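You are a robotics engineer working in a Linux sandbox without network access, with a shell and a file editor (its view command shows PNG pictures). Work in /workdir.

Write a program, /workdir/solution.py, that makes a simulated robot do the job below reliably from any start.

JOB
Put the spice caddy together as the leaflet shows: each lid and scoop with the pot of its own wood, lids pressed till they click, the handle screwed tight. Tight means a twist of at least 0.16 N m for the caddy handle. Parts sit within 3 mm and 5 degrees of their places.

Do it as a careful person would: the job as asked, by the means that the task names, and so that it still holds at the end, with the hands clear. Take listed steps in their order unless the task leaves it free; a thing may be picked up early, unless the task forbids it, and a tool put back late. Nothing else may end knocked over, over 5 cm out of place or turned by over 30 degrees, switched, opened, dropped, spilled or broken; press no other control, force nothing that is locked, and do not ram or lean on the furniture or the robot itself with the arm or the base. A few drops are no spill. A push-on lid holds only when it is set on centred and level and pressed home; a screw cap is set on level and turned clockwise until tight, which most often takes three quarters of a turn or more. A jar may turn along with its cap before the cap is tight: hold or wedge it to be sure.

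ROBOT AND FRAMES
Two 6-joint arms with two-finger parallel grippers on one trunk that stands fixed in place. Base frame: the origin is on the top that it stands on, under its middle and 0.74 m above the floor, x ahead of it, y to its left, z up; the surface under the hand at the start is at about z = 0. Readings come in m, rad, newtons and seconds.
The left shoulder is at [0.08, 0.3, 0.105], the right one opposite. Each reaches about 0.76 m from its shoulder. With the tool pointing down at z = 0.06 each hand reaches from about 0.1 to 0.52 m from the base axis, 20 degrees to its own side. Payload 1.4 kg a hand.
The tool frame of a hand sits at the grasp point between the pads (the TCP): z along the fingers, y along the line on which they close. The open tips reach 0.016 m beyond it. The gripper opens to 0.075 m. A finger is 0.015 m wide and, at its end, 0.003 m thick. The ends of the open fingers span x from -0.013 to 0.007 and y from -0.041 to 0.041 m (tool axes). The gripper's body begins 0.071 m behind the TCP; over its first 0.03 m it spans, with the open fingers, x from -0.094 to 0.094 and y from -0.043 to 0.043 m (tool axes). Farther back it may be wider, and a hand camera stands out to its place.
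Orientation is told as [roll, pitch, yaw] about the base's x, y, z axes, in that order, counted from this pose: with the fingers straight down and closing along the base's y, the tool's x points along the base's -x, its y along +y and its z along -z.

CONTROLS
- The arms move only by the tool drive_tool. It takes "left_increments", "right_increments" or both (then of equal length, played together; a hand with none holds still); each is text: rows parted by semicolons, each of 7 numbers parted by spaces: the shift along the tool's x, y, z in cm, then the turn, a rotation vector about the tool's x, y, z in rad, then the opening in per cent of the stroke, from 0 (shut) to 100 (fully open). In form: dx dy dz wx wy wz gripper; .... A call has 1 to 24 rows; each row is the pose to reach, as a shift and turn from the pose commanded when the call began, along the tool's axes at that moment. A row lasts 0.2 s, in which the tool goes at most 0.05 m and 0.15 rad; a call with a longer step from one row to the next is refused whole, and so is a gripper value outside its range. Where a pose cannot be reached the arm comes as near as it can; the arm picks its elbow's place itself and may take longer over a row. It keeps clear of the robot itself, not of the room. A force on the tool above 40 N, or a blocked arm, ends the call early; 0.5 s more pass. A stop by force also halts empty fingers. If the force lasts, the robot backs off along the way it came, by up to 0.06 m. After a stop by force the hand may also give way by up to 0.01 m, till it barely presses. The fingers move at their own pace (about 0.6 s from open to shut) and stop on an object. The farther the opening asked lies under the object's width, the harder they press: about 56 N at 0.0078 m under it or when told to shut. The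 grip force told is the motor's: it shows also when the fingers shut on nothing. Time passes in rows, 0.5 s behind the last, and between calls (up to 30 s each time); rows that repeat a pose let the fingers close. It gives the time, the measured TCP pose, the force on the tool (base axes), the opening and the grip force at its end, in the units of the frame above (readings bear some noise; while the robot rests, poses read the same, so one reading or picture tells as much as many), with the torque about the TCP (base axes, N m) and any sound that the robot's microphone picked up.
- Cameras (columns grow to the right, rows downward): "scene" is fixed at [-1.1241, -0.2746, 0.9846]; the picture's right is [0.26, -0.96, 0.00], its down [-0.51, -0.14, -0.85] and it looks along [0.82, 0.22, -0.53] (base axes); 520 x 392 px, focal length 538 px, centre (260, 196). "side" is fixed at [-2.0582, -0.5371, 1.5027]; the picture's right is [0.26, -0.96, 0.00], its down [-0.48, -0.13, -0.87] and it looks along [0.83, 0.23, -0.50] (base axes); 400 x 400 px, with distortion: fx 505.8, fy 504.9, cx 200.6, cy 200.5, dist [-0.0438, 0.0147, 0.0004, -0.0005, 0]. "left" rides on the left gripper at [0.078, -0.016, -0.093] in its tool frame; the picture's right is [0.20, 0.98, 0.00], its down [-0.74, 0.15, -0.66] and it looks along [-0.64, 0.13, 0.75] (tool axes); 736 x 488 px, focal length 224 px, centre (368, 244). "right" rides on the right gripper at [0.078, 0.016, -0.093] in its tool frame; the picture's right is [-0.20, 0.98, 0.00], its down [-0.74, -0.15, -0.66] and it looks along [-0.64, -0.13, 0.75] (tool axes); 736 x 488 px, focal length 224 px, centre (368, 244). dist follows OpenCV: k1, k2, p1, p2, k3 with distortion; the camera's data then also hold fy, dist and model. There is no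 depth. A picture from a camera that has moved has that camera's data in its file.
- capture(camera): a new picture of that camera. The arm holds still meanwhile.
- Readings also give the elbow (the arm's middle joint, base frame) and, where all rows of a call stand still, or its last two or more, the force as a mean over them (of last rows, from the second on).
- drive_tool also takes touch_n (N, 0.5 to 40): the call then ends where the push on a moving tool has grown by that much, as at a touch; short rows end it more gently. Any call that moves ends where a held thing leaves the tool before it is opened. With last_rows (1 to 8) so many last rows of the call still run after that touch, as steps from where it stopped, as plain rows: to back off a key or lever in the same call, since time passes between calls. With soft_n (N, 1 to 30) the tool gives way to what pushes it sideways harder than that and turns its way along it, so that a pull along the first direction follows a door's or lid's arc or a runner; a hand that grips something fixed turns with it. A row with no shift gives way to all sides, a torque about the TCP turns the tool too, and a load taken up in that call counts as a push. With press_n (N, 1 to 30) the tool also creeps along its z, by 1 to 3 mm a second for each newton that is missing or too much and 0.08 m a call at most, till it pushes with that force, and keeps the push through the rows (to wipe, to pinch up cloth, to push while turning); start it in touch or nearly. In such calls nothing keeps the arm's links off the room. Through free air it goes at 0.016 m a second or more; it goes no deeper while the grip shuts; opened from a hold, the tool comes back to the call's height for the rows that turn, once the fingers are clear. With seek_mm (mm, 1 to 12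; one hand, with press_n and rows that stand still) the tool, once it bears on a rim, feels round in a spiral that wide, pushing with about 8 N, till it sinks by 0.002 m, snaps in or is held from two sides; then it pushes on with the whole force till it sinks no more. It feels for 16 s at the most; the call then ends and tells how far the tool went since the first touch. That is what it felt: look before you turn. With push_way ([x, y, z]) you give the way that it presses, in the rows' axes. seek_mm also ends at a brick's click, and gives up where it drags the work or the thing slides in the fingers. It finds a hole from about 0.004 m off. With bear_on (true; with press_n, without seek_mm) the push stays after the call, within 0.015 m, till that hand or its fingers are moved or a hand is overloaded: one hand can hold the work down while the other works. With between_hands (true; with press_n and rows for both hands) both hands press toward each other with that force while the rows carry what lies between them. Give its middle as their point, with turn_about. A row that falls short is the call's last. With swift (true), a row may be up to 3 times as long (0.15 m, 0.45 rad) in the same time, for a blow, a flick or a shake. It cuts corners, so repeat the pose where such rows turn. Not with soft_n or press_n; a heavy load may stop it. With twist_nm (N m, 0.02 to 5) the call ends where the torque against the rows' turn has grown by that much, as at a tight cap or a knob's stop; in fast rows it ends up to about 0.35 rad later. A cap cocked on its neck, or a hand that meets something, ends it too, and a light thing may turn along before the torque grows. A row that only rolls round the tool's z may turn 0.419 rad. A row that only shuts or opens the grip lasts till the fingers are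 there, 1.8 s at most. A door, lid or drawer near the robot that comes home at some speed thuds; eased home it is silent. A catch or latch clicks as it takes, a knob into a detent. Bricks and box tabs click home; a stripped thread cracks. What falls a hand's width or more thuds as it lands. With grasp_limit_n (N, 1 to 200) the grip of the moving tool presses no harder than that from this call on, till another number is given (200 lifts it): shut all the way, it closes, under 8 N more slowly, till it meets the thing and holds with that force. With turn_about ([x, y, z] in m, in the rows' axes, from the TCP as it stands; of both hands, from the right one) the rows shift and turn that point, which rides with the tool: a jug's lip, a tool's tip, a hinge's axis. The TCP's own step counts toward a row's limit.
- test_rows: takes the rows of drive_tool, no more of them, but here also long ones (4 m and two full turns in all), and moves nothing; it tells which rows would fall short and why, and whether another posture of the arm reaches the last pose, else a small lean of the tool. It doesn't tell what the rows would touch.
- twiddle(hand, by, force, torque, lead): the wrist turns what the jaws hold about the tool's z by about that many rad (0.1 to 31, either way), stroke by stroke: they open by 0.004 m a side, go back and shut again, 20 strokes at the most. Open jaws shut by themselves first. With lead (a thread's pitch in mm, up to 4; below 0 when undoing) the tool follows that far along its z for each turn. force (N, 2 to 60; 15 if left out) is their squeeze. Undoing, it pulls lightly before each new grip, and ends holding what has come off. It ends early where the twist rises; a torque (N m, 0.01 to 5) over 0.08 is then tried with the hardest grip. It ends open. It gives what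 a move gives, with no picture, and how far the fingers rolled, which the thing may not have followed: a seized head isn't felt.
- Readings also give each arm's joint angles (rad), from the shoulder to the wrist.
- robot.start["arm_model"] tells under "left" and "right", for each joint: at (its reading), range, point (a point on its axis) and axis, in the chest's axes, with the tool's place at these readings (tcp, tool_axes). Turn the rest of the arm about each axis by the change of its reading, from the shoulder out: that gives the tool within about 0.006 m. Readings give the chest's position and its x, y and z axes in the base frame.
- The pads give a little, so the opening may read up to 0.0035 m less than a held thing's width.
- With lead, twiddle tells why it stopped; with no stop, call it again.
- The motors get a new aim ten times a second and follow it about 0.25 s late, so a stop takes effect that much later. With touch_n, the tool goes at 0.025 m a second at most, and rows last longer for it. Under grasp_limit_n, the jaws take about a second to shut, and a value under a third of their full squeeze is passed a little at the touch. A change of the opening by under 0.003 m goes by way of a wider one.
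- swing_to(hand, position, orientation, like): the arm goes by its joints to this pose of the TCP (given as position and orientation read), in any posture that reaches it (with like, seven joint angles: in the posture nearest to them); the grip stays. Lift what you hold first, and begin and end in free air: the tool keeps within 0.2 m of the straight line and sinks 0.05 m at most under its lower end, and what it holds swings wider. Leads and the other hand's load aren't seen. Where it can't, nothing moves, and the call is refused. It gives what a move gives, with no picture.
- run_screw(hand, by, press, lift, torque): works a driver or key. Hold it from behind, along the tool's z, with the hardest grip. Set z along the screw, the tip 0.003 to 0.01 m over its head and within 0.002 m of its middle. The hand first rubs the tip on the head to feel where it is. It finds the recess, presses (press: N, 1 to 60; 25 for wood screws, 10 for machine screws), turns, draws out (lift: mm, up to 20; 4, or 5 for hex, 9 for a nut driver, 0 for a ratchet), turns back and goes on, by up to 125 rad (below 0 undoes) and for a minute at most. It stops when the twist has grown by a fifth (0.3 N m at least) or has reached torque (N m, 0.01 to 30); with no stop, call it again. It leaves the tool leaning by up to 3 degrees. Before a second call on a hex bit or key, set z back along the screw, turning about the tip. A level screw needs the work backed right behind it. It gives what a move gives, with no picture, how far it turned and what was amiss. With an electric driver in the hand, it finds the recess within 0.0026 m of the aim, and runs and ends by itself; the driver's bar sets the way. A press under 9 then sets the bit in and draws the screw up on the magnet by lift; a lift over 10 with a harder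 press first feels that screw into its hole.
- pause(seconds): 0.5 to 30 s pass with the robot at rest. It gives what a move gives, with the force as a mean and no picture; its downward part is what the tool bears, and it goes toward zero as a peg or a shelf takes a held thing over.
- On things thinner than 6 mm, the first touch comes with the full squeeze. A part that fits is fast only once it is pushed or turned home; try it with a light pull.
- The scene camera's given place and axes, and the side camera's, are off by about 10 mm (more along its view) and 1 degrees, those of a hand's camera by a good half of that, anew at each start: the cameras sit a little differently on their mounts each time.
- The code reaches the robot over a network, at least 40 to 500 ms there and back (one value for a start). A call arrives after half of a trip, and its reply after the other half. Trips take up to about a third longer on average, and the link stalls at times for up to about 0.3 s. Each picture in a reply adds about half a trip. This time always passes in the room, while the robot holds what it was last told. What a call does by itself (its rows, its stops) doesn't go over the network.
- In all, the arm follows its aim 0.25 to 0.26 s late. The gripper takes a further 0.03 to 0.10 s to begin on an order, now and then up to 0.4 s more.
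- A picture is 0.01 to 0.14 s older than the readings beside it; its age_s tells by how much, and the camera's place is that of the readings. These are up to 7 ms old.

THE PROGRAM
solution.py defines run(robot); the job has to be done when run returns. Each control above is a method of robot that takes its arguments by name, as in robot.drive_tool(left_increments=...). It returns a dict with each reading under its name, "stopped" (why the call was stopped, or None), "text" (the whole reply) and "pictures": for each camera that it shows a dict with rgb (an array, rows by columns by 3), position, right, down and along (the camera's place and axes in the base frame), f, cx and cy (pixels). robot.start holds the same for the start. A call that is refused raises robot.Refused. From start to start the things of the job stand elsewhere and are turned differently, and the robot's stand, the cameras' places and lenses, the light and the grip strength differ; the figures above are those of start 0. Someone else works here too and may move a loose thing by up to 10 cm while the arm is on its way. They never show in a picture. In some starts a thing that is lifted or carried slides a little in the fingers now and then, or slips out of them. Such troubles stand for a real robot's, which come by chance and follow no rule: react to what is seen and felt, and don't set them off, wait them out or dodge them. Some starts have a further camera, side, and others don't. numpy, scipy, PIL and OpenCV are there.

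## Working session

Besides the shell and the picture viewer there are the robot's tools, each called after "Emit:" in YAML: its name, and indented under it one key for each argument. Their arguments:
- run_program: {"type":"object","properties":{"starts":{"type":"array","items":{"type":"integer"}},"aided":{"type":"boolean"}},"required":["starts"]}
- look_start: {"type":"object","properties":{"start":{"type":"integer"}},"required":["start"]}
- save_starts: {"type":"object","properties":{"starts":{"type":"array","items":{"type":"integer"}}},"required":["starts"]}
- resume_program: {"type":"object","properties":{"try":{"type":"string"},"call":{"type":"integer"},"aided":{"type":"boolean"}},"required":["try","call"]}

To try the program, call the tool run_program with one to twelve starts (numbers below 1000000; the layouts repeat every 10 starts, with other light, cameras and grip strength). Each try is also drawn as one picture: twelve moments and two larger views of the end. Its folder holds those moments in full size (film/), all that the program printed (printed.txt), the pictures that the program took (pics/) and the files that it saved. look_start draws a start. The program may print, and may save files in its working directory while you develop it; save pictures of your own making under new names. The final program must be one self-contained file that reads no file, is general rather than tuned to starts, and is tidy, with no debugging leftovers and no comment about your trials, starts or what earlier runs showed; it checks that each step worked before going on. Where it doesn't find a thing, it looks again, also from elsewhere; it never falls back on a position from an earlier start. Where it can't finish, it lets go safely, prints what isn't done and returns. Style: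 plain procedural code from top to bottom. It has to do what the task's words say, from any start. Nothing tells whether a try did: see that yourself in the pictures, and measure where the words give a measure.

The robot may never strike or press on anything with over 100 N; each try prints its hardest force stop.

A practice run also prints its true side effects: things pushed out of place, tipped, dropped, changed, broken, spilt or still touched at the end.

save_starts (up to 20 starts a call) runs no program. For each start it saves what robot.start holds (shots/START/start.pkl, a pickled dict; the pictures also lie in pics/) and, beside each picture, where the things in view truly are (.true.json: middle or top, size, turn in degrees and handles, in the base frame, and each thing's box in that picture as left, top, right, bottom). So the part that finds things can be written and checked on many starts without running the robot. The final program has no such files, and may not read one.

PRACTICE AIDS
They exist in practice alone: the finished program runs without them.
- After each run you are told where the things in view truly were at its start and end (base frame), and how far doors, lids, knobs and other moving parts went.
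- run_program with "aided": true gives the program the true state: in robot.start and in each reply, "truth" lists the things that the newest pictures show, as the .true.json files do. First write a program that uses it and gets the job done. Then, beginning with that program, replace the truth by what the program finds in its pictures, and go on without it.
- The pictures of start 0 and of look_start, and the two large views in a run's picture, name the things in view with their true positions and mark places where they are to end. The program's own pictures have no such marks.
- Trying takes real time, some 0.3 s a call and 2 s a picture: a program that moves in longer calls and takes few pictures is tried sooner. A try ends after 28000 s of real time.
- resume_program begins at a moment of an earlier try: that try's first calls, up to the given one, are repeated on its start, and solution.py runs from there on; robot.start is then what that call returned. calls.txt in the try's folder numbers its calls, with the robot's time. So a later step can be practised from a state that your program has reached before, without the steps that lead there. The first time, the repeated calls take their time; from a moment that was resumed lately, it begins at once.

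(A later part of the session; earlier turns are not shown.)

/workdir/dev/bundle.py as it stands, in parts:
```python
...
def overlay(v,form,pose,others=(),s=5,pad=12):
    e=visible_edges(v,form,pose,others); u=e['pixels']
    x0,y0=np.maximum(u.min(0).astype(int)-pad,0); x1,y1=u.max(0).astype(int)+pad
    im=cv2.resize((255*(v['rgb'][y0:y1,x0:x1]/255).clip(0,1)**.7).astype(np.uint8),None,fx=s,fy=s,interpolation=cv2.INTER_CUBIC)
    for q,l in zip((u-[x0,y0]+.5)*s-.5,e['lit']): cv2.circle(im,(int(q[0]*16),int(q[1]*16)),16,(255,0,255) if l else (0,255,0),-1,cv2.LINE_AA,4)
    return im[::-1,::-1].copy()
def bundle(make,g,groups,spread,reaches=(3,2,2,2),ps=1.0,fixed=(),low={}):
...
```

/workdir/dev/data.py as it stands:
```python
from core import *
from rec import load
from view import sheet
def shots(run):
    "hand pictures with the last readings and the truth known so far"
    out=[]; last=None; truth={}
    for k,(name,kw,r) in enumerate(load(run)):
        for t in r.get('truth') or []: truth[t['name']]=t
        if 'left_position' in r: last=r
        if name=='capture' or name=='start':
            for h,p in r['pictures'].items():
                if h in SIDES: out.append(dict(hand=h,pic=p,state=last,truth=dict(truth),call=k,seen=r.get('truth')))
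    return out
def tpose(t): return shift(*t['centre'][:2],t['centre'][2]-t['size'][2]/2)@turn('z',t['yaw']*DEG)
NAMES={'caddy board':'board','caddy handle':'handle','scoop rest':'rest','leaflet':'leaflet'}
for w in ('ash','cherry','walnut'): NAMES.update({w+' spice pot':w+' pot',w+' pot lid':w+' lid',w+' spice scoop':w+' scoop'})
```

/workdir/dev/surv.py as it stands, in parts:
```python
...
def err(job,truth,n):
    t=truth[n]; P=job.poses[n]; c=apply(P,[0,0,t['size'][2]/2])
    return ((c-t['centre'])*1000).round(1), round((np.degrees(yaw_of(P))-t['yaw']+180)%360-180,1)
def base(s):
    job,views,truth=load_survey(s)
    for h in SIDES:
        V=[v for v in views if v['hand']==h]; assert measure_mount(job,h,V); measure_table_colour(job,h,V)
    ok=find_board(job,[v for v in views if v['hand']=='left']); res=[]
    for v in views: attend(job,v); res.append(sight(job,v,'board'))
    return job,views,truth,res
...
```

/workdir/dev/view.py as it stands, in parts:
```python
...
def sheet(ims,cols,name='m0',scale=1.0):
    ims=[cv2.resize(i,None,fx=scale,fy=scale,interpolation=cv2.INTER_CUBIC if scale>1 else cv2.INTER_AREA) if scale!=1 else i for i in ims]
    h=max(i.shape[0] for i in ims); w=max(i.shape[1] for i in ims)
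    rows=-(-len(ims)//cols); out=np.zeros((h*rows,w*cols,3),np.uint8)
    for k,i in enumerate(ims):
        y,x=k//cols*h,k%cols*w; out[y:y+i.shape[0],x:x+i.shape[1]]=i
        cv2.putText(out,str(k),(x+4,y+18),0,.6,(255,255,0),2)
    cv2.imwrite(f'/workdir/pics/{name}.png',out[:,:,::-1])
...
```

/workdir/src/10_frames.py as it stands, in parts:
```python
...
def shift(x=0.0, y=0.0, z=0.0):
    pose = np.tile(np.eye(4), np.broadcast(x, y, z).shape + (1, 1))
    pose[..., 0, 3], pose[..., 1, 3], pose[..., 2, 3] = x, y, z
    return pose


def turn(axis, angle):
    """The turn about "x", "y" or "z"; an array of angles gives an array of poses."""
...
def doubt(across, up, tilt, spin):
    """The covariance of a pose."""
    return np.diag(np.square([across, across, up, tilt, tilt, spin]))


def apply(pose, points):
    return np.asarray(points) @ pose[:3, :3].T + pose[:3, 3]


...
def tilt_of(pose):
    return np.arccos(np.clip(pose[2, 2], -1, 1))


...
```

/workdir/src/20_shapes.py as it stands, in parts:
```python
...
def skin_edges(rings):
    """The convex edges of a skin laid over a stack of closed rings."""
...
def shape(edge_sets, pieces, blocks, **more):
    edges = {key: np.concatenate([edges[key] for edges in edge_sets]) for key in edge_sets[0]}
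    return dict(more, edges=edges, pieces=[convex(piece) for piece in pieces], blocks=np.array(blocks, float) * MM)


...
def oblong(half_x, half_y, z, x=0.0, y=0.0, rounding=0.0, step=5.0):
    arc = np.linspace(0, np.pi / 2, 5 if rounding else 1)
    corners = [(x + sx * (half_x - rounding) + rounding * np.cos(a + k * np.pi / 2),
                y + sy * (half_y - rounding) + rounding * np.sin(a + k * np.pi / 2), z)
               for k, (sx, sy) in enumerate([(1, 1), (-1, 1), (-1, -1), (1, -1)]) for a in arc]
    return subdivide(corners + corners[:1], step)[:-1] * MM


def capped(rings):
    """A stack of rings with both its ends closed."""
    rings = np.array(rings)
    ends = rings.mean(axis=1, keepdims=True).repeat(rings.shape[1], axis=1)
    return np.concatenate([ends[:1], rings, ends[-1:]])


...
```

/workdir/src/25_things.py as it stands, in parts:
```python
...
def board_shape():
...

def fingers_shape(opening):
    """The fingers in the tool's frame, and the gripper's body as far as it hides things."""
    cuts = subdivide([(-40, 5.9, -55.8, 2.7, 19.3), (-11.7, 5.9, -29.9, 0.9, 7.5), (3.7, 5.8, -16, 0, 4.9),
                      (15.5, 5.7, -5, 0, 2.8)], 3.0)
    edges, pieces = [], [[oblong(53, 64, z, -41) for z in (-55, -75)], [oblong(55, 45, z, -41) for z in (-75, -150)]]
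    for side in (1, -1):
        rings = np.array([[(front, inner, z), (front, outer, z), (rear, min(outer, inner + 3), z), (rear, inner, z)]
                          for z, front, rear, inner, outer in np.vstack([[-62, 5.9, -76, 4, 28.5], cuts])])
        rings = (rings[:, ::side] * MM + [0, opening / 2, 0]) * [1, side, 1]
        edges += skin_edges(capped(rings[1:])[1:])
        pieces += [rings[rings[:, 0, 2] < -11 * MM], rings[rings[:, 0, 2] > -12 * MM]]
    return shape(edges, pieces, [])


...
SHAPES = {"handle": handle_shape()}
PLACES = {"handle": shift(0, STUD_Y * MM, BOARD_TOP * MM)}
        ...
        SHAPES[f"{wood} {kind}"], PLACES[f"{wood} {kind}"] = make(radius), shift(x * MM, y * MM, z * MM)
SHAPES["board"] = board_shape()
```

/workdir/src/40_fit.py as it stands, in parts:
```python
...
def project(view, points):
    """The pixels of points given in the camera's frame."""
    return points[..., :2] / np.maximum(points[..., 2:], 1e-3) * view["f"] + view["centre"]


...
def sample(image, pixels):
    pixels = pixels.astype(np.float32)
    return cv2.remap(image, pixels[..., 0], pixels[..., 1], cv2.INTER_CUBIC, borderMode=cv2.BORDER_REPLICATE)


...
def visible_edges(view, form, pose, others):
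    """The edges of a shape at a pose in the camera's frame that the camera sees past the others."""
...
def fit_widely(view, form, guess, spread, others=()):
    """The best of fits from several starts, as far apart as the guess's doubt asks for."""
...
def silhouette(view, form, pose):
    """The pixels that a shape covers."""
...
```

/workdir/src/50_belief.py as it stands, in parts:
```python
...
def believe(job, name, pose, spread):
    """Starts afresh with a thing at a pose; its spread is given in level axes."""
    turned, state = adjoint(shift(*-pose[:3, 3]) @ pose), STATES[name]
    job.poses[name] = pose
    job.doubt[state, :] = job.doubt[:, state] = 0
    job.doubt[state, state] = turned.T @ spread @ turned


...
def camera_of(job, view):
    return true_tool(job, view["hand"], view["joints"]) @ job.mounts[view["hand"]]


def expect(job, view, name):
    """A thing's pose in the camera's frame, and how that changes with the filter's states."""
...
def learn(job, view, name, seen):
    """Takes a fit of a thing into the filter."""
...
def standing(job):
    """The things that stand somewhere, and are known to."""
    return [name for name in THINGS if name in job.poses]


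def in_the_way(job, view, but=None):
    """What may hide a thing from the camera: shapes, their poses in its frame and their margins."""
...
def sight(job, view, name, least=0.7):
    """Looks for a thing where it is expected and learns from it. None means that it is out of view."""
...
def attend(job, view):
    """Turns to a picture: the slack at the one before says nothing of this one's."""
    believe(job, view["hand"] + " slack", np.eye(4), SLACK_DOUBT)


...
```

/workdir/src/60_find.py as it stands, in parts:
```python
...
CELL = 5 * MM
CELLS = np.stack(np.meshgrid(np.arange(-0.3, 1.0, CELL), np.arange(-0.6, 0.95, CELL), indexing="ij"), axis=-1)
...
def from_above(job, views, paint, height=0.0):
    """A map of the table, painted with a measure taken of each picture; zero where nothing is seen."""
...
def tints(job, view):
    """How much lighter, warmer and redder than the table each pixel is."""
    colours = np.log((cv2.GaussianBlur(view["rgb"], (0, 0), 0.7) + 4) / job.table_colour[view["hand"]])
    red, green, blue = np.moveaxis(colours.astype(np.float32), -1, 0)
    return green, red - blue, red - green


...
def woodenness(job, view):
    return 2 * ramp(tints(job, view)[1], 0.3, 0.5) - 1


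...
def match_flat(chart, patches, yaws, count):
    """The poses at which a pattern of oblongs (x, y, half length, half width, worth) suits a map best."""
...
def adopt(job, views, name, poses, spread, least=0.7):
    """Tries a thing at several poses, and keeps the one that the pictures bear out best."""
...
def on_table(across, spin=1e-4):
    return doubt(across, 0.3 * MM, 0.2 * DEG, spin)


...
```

View /workdir/pics/m0.png

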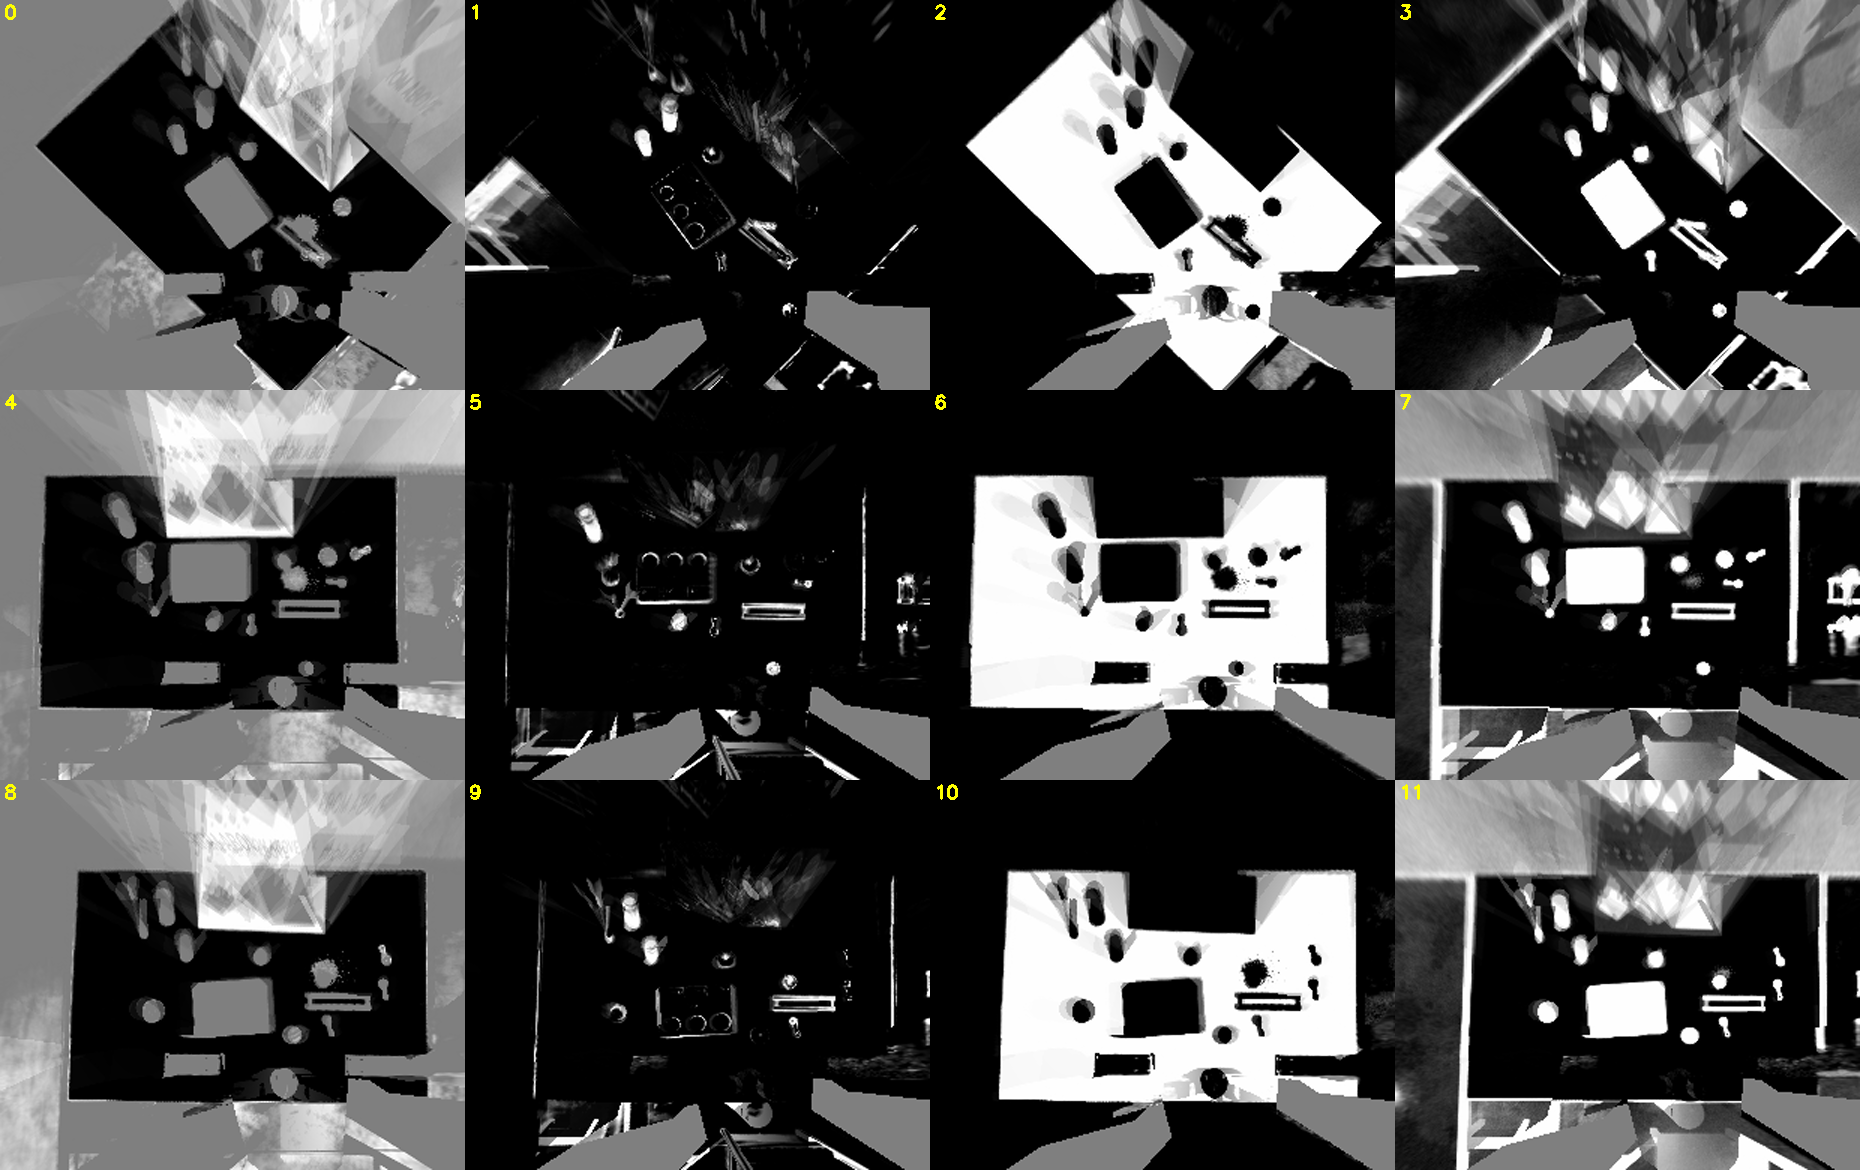

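```bash
cd /workdir/dev; cat > shape4.py <<'E'
from surv import *
from bundle import bundle,overlay
def leaflet(a,g):
    w=g['w']; rings=np.array([oblong(w,1,z,y=y,step=15) for y,z in np.linspace((-95,0),(g['ty'],g['tz']),21)])
    return shape(skin_edges(capped(rings)),[rings],[])
def rest(a,g):
    sets=[];pieces=[]
    for y in (-g['y'],g['y']):
        rail=capped([oblong(g['l'],g['w'],z,y=y) for z in (g['z0'],g['z1'])]); sets+=skin_edges(rail); pieces.append(rail)
    pieces+=[[oblong(5,20,z,x) for z in (0,10)] for x in (-g['cx'],g['cx'])]
    return shape(sets,pieces,[])
gl=dict(w=210,ty=38,tz=265); gr=dict(y=19.5,l=105,w=6,z0=1,z1=14,cx=98); GL=[];GR=[]
for s in (20,21,22,26,29):
    job,views,truth,res=base(s); job.shapes['leaflet']=leaflet(0,gl); job.shapes['rest']=rest(0,gr)
    for n,G in (('leaflet',GL),('rest',GR)):
        for v in views:
            M=inv(camera_of(job,v))@tpose(truth[n]); oth=in_the_way(job,v); r=fit_widely(v,job.shapes[n],M,doubt(.015,.003,.01,.03),oth)
            if r['support']>.45 and r['count']>60: G.append(dict(guess=M,pose=r['pose'],obs=[(v,0,oth)]))
print(len(GL),len(GR))
bundle(leaflet,gl,GL,[.015,.015,.002,.005,.005,.03],(8,6,4,3,2),ps=10); bundle(rest,gr,GR,[.015,.015,.002,.005,.005,.03],(4,3,3,2,2),ps=2,fixed=('cx',))
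GR.sort(key=lambda G:norm(G['pose'][:3,3]))
sheet([overlay(G['obs'][0][0],leaflet(0,gl),G['pose'],G['obs'][0][2],s=1.3)[:400,:600] for G in GL[1:7:2]]+[overlay(G['obs'][0][0],rest(0,gr),G['pose'],G['obs'][0][2],s=2.5)[:400,:600] for G in GR[:6]],3)
E
export OMP_NUM_THREADS=1 OPENBLAS_NUM_THREADS=1; time python shape4.py
```

```text
9 25
8 0.41; 6 0.222; 4 0.132; 3 0.105; 2 0.103; 
{'w': 211.94, 'ty': 59.46, 'tz': 260.27}
sd {'w': 0.54, 'ty': 1.18, 'tz': 0.58}
4 0.418; 3 0.368; 3 0.342; 2 0.29; 2 0.275; 
{'y': 18.79, 'l': 105.52, 'w': 6.72, 'z0': 1.24, 'z1': 13.55, 'cx': 98}
sd {'y': 0.09, 'l': 0.54, 'w': 0.08, 'z0': 1.25, 'z1': 1.19}
real	0m22.406s
user	0m20.356s
sys	0m1.893s
```

View /workdir/pics/m0.png

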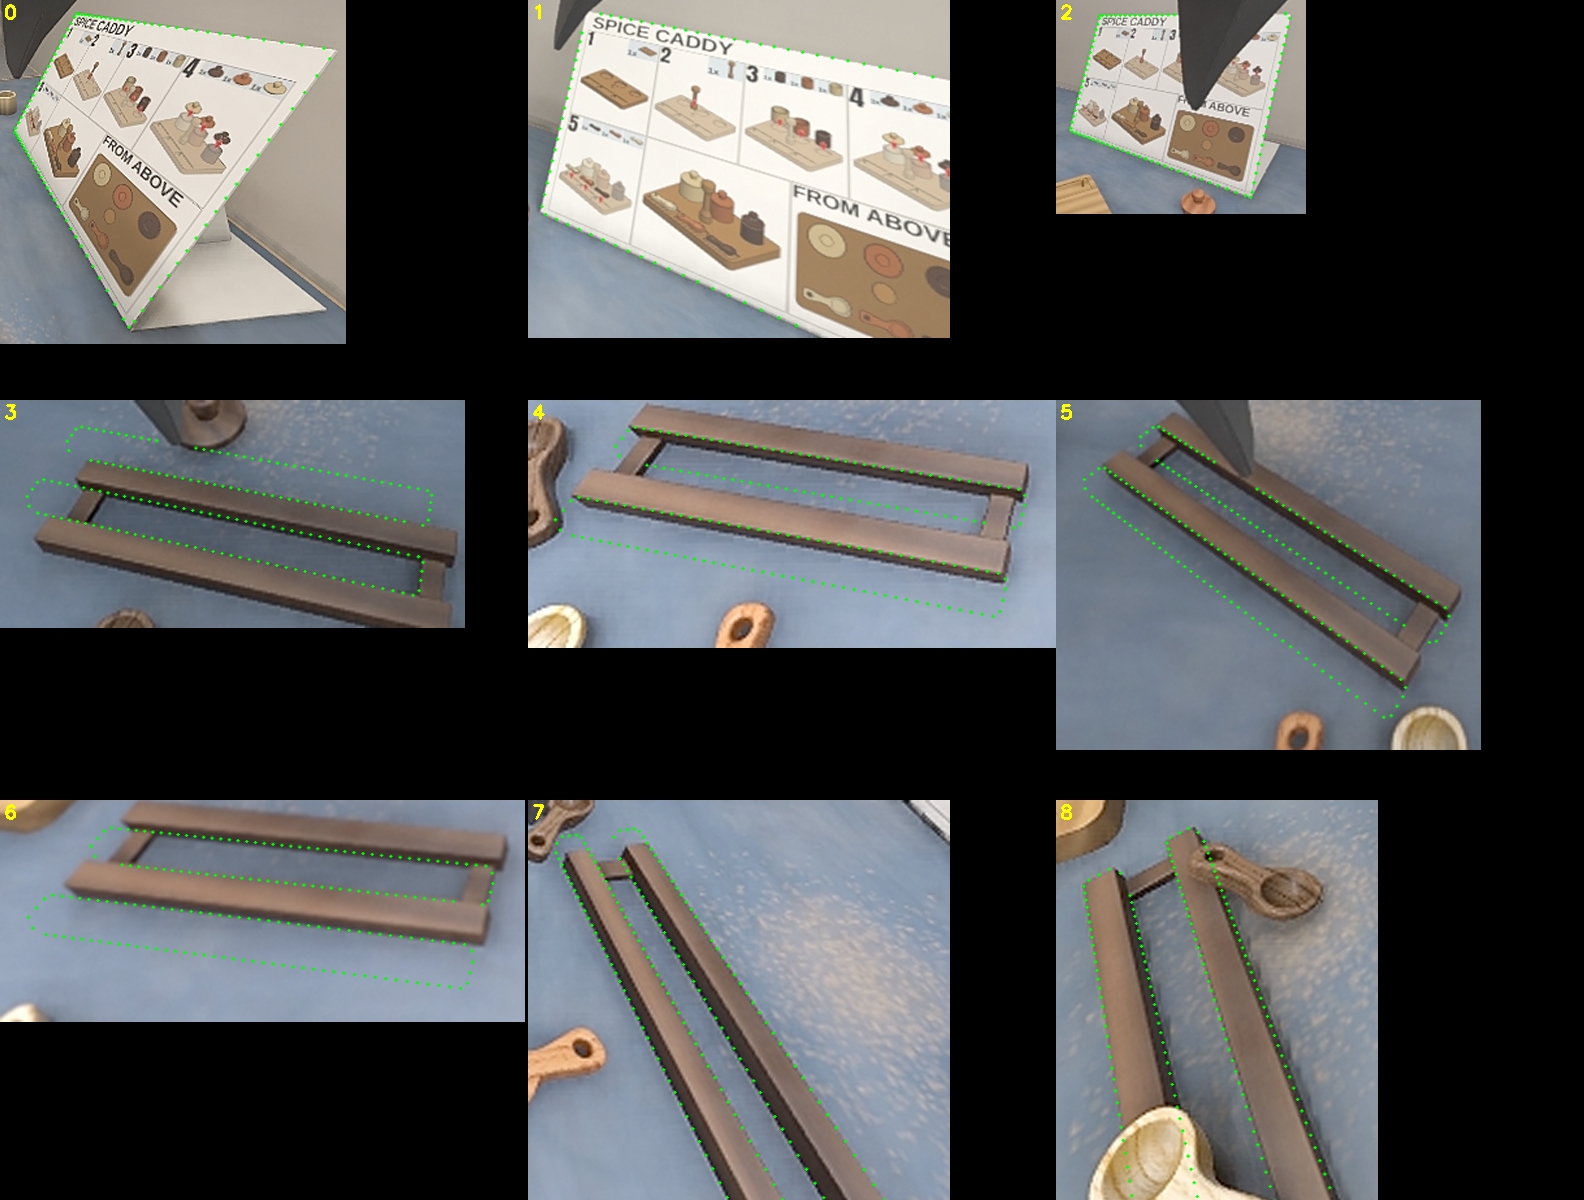

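```bash
cd /workdir; python - <<'E'
p='/workdir/src/25_things.py'; s=open(p).read()
s=s.replace('''def fingers_shape''','''def rest_shape():
    rails = [capped([oblong(105, 6.5, z, y=y) for z in (0.5, 14)]) for y in (-19, 19)]
    bars = [[oblong(6, 13, z, x) for z in (0, 7)] for x in (-95, 95)]
    blocks = [(0, y, 7, 105, 6.5, 0, 7) for y in (-19, 19)] + [(x, 0, 3.5, 6, 13, 0, 3.5) for x in (-95, 95)]
    return shape(skin_edges(rails[0]) + skin_edges(rails[1]), rails + bars, blocks, round=False, kind="rest")


def leaflet_shape():
    """A card that leans back from its front edge, with a foot behind it."""
    slope = np.linspace((-95, 0), (59.5, 260.3), 27)
    card = np.array([oblong(212, 1, z, y=y, step=15) for y, z in slope])
    blocks = [(0, (y + 90) / 2, z + 10, 212, (96 - y) / 2, 0, 10) for y, z in slope[::2]]
    return shape(skin_edges(capped(card)), [card], blocks, round=False, kind="leaflet")


def fingers_shape''')
s=s.replace('SHAPES["board"] = board_shape()','SHAPES.update(board=board_shape(), rest=rest_shape(), leaflet=leaflet_shape())')
open(p,'w').write(s)
E
cat >> src/60_find.py <<'E'


def find_table(job, views):
    """Maps the bare table, and the extent of its top."""
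    job.bare = from_above(job, views, tableness) > 0.5
    _, labels, stats, _ = cv2.connectedComponentsWithStats(cv2.erode(job.bare.astype(np.uint8), np.ones((3, 3))))
    outline = cv2.convexHull(cv2.findNonZero((labels == 1 + np.argmax(stats[1:, cv2.CC_STAT_AREA])).astype(np.uint8)))
    job.table = cv2.fillConvexPoly(np.zeros(labels.shape, np.uint8), outline, 1) > 0


def cell_of(points):
    index = np.rint((np.asarray(points)[..., :2] - CELLS[0, 0]) / CELL).astype(int)
    return tuple(np.moveaxis(np.clip(index, 0, np.array(CELLS.shape[:2]) - 1), -1, 0))


def find_leaflet(job, views):
    patches = [(0, -86, 210, 10, 1), (0, -106, 210, 10, -1), (-230, -86, 20, 10, -1), (230, -86, 20, 10, -1)]
    poses = match_flat(from_above(job, views, paperness), patches, np.arange(-180, 0, 2) * DEG, 3)
    return adopt(job, views, "leaflet", poses, doubt(0.01, 1 * MM, 0.5 * DEG, 2 * DEG), 0.6)


def find_rest(job, views):
    chart = np.where(job.table, from_above(job, views, woodenness, 10 * MM), -1).astype(np.float32)
    chart = np.minimum(chart, -from_above(job, views, oakness, 10 * MM))
    patches = [(0, y, 105, 7, 2) for y in (-19, 19)] + [(0, 0, 115, 38, -0.7)]
    return adopt(job, views, "rest", match_flat(chart, patches, np.arange(0, 180, 3) * DEG, 2), on_table(5 * MM, 2 * DEG), 0.6)


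def wood_of(kind, light, red):
    """The wood that has this tint in a part of this kind."""
    light = light + (0.62 if kind == "pot" else 0.0)
    tones = {"ash": (0.45, 0.26), "cherry": (-0.15, 0.6), "walnut": (-0.48, 0.38)}
    return min(tones, key=lambda wood: np.hypot((light - tones[wood][0]) / 0.2, (red - tones[wood][1]) / 0.06))


def resting_poses(name):
    """The ways in which a part may stand or lie on a level face."""
    return [np.eye(4)] if SHAPES[name]["round"] else list(turn("z", np.arange(24) * 15 * DEG))


def unexplained(job, view):
    """How wooden each pixel is; zero where a known thing or the hand shows."""
    wood = woodenness(job, view)
    for form, pose, _ in in_the_way(job, view):
        covered = cv2.dilate(silhouette(view, form, pose).astype(np.uint8), np.ones((5, 5))) > 0
        wood[covered & (tints(job, view)[0] < -0.25 if form.get("kind") == "rest" else True)] = 0
    return wood


def ground_under(job, view, pixels, height):
    """The points at a height that show at these pixels."""
    camera = camera_of(job, view)
    rays = np.c_[(pixels - view["centre"]) / view["f"], np.ones(len(pixels))] @ camera[:3, :3].T
    return camera[:3, 3] + rays * (height - camera[2, 3]) / np.minimum(rays[:, 2:], -1e-3)


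def blobs(job, view, wood):
    """Patches of wood on the table that may be parts: their distance, their place and their pixels."""
    mask = cv2.morphologyEx((wood > 0.3).astype(np.uint8), cv2.MORPH_OPEN, np.ones((3, 3)))
    _, labels, stats, _ = cv2.connectedComponentsWithStats(mask)
    found, camera = [], camera_of(job, view)[:3, 3]
    for label in np.nonzero(stats[1:, cv2.CC_STAT_AREA] >= 40)[0] + 1:
        pixels = np.argwhere(labels == label)[:, ::-1]
        points = ground_under(job, view, pixels, 10 * MM)
        distances = norm(points - camera, axis=1)
        foot = points[distances <= np.percentile(distances, 30)].mean(axis=0)
        area = len(pixels) * (norm(foot - camera) / view["f"]) ** 2
        if job.table[cell_of(foot)] and 1e-4 < area < 0.03:
            found.append({"distance": norm(foot - camera), "foot": foot, "pixels": pixels, "view": view})
    return found


def lay_over(job, blob, wood, form, poses):
    """Slides a shape at each of these poses over a blob; gives the poses that suit it best."""
    view, pixels = blob["view"], blob["pixels"]
    back, gap = inv(camera_of(job, view)), max(1.5, 3 * MM * view["f"] / blob["distance"])
    spots = np.stack(np.meshgrid(*[np.arange(low - 2 * gap, high + 2 * gap, max(gap, (high - low) / 25))
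                                   for low, high in zip(pixels.min(axis=0), pixels.max(axis=0))]), axis=-1).reshape(-1, 2)
    middle, results = np.concatenate([piece["points"] for piece in form["pieces"]]), []
    middle = (middle.min(axis=0) + middle.max(axis=0)) / 2
    for pose in poses:
        centre = apply(pose, middle)
        moves = ground_under(job, view, np.vstack([pixels.mean(axis=0), spots]), centre[2]) - centre
        edges = visible_edges(view, form, back @ shift(*moves[0]) @ pose, ())
        use = np.nonzero(~edges["lit"])[0]
        use = use[::1 + len(use) // 70]
        if len(use) > 10:
            outline = project(view, apply(back, apply(pose, edges["at"][use]) + moves[:, None]))
            across = gap * edges["outward"][use]
            scores = (sample(wood, outline - across) - sample(wood, outline + across)) @ edges["weight"][use]
            results.append((scores.max() / edges["weight"][use].sum() / 2, shift(*moves[np.argmax(scores)]) @ pose))
    return [pose for score, pose in sorted(results, key=lambda result: -result[0])[:3] if score > 0.3]


def rest_doubt(job, pose, across, spin):
    """The doubt of a pose on the table; a part that touches the scoop rest may lean on it."""
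    if "rest" in job.poses and (np.abs((inv(job.poses["rest"]) @ pose)[:2, 3]) < [0.135, 0.055]).all():
        return doubt(across, 8 * MM, 15 * DEG, spin)
    return on_table(across, spin)


def try_part(job, blob, wood, name):
    """How well a part explains a blob, at the pose that does so best."""
    view, form, best = blob["view"], SHAPES[name], {"score": 0.0}
    back, others = inv(camera_of(job, view)), in_the_way(job, view)
    light, _, red = tints(job, view)
    for pose in lay_over(job, blob, wood, form, resting_poses(name)):
        believe(job, name, pose, rest_doubt(job, pose, 0.01, 1e-4 if form["round"] else 12 * DEG))
        guess, slopes = expect(job, view, name)
        seen = fit(view, form, guess, slopes @ job.doubt @ slopes.T + SHAPE_DOUBT, others, (6, 4, 3, 3, 2, 2))
        del job.poses[name]
        covered = silhouette(view, form, seen["pose"])
        inner = (cv2.erode(covered.astype(np.uint8), np.ones((3, 3))) > 0) & (wood != 0)
        if seen["count"] < 15 or inner.sum() < 20 or seen["strain"] > 5:
            continue
        if name != "handle" and not name.startswith(wood_of(form["kind"], np.median(light[inner]), np.median(red[inner]))):
            continue
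        around = cv2.dilate(covered.astype(np.uint8), np.ones((9, 9))) > cv2.dilate(covered.astype(np.uint8), np.ones((3, 3)))
        score = seen["support"] * np.mean(wood[inner] > 0) * (1 - np.mean(wood[around] > 0) / 2)
        if score > best["score"]:
            best = {"score": score, "name": name, "pose": pose, "seen": seen}
    return best


def find_parts(job, views, names, least):
    """Looks for these parts wherever the pictures show wood that nothing known explains."""
    woods = [unexplained(job, view) for view in views]
    found = [dict(blob, wood=wood) for view, wood in zip(views, woods) for blob in blobs(job, view, wood)]
    for blob in sorted(found, key=lambda blob: blob["distance"]):
        missing, view = [name for name in names if name not in job.poses], blob["view"]
        wood = unexplained(job, view)
        if not missing or np.mean(wood[tuple(blob["pixels"][:, ::-1].T)] > 0) < 0.4:
            continue
        attend(job, view)
        best = max((try_part(job, blob, wood, name) for name in missing), key=lambda trial: trial["score"])
        if best["score"] >= least:
            name, pose = best["name"], best["pose"]
            believe(job, name, pose, rest_doubt(job, pose, 0.01, 1e-4 if SHAPES[name]["round"] else 12 * DEG))
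            learn(job, view, name, best["seen"])
            note("found", name, round(best["score"], 2), round(blob["distance"], 2))
        else:
            note("blob", blob["foot"][:2].round(2), round(blob["distance"], 2), best.get("name"), round(best["score"], 2))
E
cat > dev/core.py <<'E'
import glob
NOTES=[]
def note(*a): NOTES.append(' '.join(str(x) for x in a))
for _f in sorted(glob.glob('/workdir/src/[0-9]*.py')): exec(compile(open(_f).read(),_f,'exec'))
np.set_printoptions(precision=4,suppress=True,linewidth=170,legacy='1.25')
E
cd dev; cat > surv2.py <<'E'
from surv import *
def full(s,verbose=False):
    job,views,truth,res=base(s); find_table(job,views); ok=[find_leaflet(job,views),find_rest(job,views)]
    for least in (.8,.6): find_parts(job,views,list(PLACES),least)
    tab={n:'' for n in standing(job)}
    for v in views:
        attend(job,v)
        for n in standing(job):
            r=sight(job,v,n); tab[n]+='.' if r is None else '+' if r else '-'
    return job,views,truth,tab
if __name__=='__main__':
  for s in map(int,sys.argv[1:]):
    t0=time.time(); NOTES.clear(); job,views,truth,tab=full(s)
    print(s,*[(job.offsets[h]/DEG).round(1) for h in SIDES],round(time.time()-t0,1),'missing',[n for n in THINGS if n not in job.poses])
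    if len(sys.argv)<4:
        print('; '.join(NOTES))
        for n in standing(job):
            if n in truth: print('   %-13s'%n,tab[n],*err(job,truth,n),round(tilt_of(job.poses[n])/DEG),truth[n]['tilt'])
    else: print('    ',' '.join('%.0f'%norm(err(job,truth,n)[0]) for n in standing(job) if n in truth),'|',' '.join(x.split()[-2] for x in NOTES if 'found' in x))
E
export OMP_NUM_THREADS=1 OPENBLAS_NUM_THREADS=1; python surv2.py 20 & python surv2.py 26 > /tmp/b; wait; cat /tmp/b
```

```text
20 [-1.3 -0.1 -0.2  1.9 -0.5  1. ] [ 1.  -0.  -0.3 -0.6 -0.4  0.4] 40.3 missing []
blob [ 0.29 -0.21] 0.24 ash lid 0.72; blob [0.1  0.41] 0.27 ash scoop 0.13; blob [ 0.14 -0.15] 0.28 walnut scoop 0.49; found walnut pot 0.89 0.28; blob [-0.03 -0.14] 0.28 walnut lid 0.72; blob [ 0.25 -0.08] 0.29 walnut scoop 0.48; blob [ 0.11 -0.12] 0.29 ash scoop 0.17; blob [ 0.14 -0.12] 0.29 walnut scoop 0.6; blob [ 0.21 -0.48] 0.29 ash scoop 0.27; found cherry lid 0.83 0.3; blob [0.11 0.09] 0.3 cherry scoop 0.74; blob [ 0.14 -0.13] 0.3 ash scoop 0.75; blob [ 0.4  -0.17] 0.3 None 0.0; blob [ 0.28 -0.2 ] 0.31 ash lid 0.52; blob [0.15 0.1 ] 0.31 cherry scoop 0.56; found cherry pot 0.98 0.33; blob [ 0.24 -0.08] 0.33 walnut scoop 0.61; found ash lid 0.95 0.37; blob [ 0.24 -0.08] 0.37 walnut scoop 0.76; blob [0.23 0.02] 0.38 None 0.0; blob [-0.2   0.11] 0.38 ash scoop 0.05; blob [ 0.25 -0.  ] 0.38 walnut scoop 0.44; found walnut scoop 0.82 0.38; blob [0.23 0.01] 0.38 None 0.0; blob [ 0.21 -0.02] 0.39 None 0.0; blob [ 0.2  -0.02] 0.39 None 0.0; blob [ 0.42 -0.18] 0.4 None 0.0; blob [0.23 0.01] 0.4 ash scoop 0.12; blob [0.23 0.01] 0.41 None 0.0; found cherry scoop 0.81 0.41; blob [ 0.26 -0.  ] 0.42 None 0.0; blob [ 0.14 -0.11] 0.43 None 0.0; blob [ 0.38 -0.17] 0.44 None 0.0; blob [0.35 0.67] 0.44 ash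 scoop 0.17; blob [ 0.14 -0.1 ] 0.46 ash scoop 0.69; blob [-0.05  0.25] 0.58 ash scoop 0.08; blob [0.72 0.23] 0.65 ash pot 0.64; blob [0.72 0.23] 0.68 ash pot 0.67; blob [0.09 0.39] 0.69 None 0.0; found handle 0.82 0.69; blob [0.11 0.43] 0.71 None 0.0; found ash pot 0.82 0.75; blob [0.79 0.41] 0.77 None 0.0; blob [0.8  0.37] 0.97 ash scoop 0.36; blob [0.49 0.78] 1.13 None 0.0; blob [0.1  0.41] 0.27 ash scoop 0.13; blob [ 0.14 -0.15] 0.28 None 0.0; found walnut lid 0.72 0.28; blob [ 0.11 -0.12] 0.29 ash scoop 0.17; blob [ 0.14 -0.12] 0.29 ash scoop 0.35; blob [ 0.21 -0.48] 0.3 ash scoop 0.25; found ash scoop 0.76 0.3
   board         .+.++++..+++ [-5.1  5.4  0.3] 1.2 0 0
   leaflet       ++.++++.++++ [ 2.  11.7  3.7] 0.6 0 0
   rest          ....+++..++- [0.5 1.7 0.1] -178.4 0 0
   handle        +..++...+++. [-4.9 14.5 -0.5] -139.0 0 0
   ash pot       +..--...+++. [-6.9 10.7 -0.2] -57.0 0 0
   cherry pot    .+.--.+.+++. [-4.6 11.  -0.3] -50.0 0 0
   walnut pot    .+.++.++.+++ [-7.1 10.  -0.3] 159.0 0 0
   ash lid       +...--+...+- [ 3.4  3.4 -0.1] 40.0 0 0
   cherry lid    -+.+++..+-++ [-2.5  8.3 -0.1] 145.0 0 0
   walnut lid    ..........-. [-3.   0.1 -0.1] -59.0 0 0
   ash scoop     ....--....+- [ 12.3  11.5 -22.5] 3.5 16 0
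   cherry scoop  .....++..+++ [-3.7  1.7  0.6] 1.4 0 0
   walnut scoop  +...+.+..+++ [ 0.6  3.7 -0.2] 0.6 30 30
26 [ 2.2 -0.  -0.2  0.4  0.5 -1.1] [-1.7  0.6  0.3  4.3 -0.3 -4.5] 31.9 missing []
blob [ 0.31 -0.31] 0.21 handle 0.71; found walnut pot 0.86 0.23; found cherry lid 0.83 0.24; found walnut lid 0.91 0.27; found ash pot 0.98 0.28; blob [ 0.1  -0.14] 0.28 cherry scoop 0.78; blob [ 0.2 -0.2] 0.28 walnut scoop 0.63; found cherry scoop 0.95 0.29; blob [ 0.24 -0.21] 0.29 walnut scoop 0.47; found handle 0.99 0.3; blob [ 0.2  -0.19] 0.31 walnut scoop 0.54; found walnut scoop 0.88 0.31; blob [ 0.29 -0.33] 0.31 ash scoop 0.25; blob [ 0.19 -0.13] 0.32 None 0.0; blob [ 0.1  -0.05] 0.32 ash scoop 0.74; blob [ 0.3  -0.32] 0.32 ash lid 0.47; found cherry pot 0.99 0.33; blob [ 0.12 -0.06] 0.34 ash scoop 0.74; blob [ 0.19 -0.07] 0.34 None 0.0; blob [-0.13  0.09] 0.34 ash scoop 0.19; blob [0.19 0.04] 0.35 None 0.0; blob [ 0.09 -0.05] 0.35 ash scoop 0.2; blob [ 0.3  -0.32] 0.35 ash lid 0.73; blob [0.19 0.04] 0.35 None 0.0; blob [ 0.19 -0.03] 0.35 None 0.0; blob [ 0.48 -0.06] 0.35 None 0.0; blob [ 0.19 -0.08] 0.36 None 0.0; blob [ 0.16 -0.  ] 0.36 None 0.0; blob [ 0.17 -0.01] 0.38 None 0.0; blob [ 0.12 -0.05] 0.38 ash scoop 0.38; blob [ 0.19 -0.03] 0.39 None 0.0; blob [ 0.22 -0.04] 0.39 None 0.0; blob [0.21 0.03] 0.39 None 0.0; blob [ 0.22 -0.02] 0.39 None 0.0; blob [0.16 0.  ] 0.4 None 0.0; blob [ 0.19 -0.03] 0.4 None 0.0; blob [ 0.22 -0.02] 0.4 None 0.0; blob [0.64 0.  ] 0.49 ash scoop 0.32; blob [0.46 0.74] 0.53 ash scoop 0.14; blob [ 0.64 -0.23] 0.58 ash scoop 0.48; blob [0.36 0.75] 0.59 ash scoop 0.24; blob [ 0.31 -0.3 ] 0.64 ash lid 0.61; blob [0.65 0.49] 0.64 ash scoop 0.38; blob [0.65 0.41] 0.65 None 0.0; blob [ 0.15 -0.41] 0.69 None 0.0; blob [ 0.14 -0.42] 0.72 None 0.0; blob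 [ 0.45 -0.41] 0.79 ash scoop 0.21; blob [ 0.31 -0.31] 0.21 ash lid 0.59; blob [ 0.2  -0.22] 0.28 None 0.0; blob [ 0.24 -0.21] 0.29 None 0.0; blob [ 0.29 -0.33] 0.31 ash scoop 0.24; blob [ 0.19 -0.11] 0.32 None 0.0; blob [ 0.19 -0.13] 0.32 None 0.0; found ash scoop 0.74 0.32; blob [ 0.3  -0.32] 0.32 ash lid 0.47; blob [ 0.19 -0.07] 0.34 None 0.0; blob [-0.13  0.09] 0.34 None 0.0; blob [0.19 0.03] 0.35 None 0.0; found ash lid 0.73 0.35
   board         .+..+++..+++ [-3.7 -5.8  0.1] -2.1 0 0
   leaflet       ++.++++.++++ [ -5.4 -14.3   2.8] -2.4 0 0
   rest          ....+++..+++ [-13.3  -6.3  -0. ] 178.5 1 0
   handle        ......++.+.. [ 5.5 -0.8  0.1] 53.0 0 0
   ash pot       .+.+..++.+.+ [ 4.6 -6.4  0.3] -151.0 0 0
   cherry pot    .+++..++...+ [ 6.6 -9.1 -0.4] 101.0 0 0
   walnut pot    .+....++.+.+ [ 1.4 -5.7  0.3] 106.0 0 0
   ash lid       +...-...+..- [-19.4 -11.5  -0.1] 18.0 0 0
   cherry lid    +...-.+.++++ [-14.6 -10.9  -0.3] 47.0 0 0
   walnut lid    +...+++.++++ [-14.8 -14.4  -0.6] -1.0 0 0
   ash scoop     .....-....++ [-13.   -1.5   0.1] -1.8 0 0
   cherry scoop  ....++....++ [-14.8  -3.5   0.5] -2.6 0 0
   walnut scoop  ....-.....+- [   4.1 -188.7   -5.2] 44.5 36 0
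```

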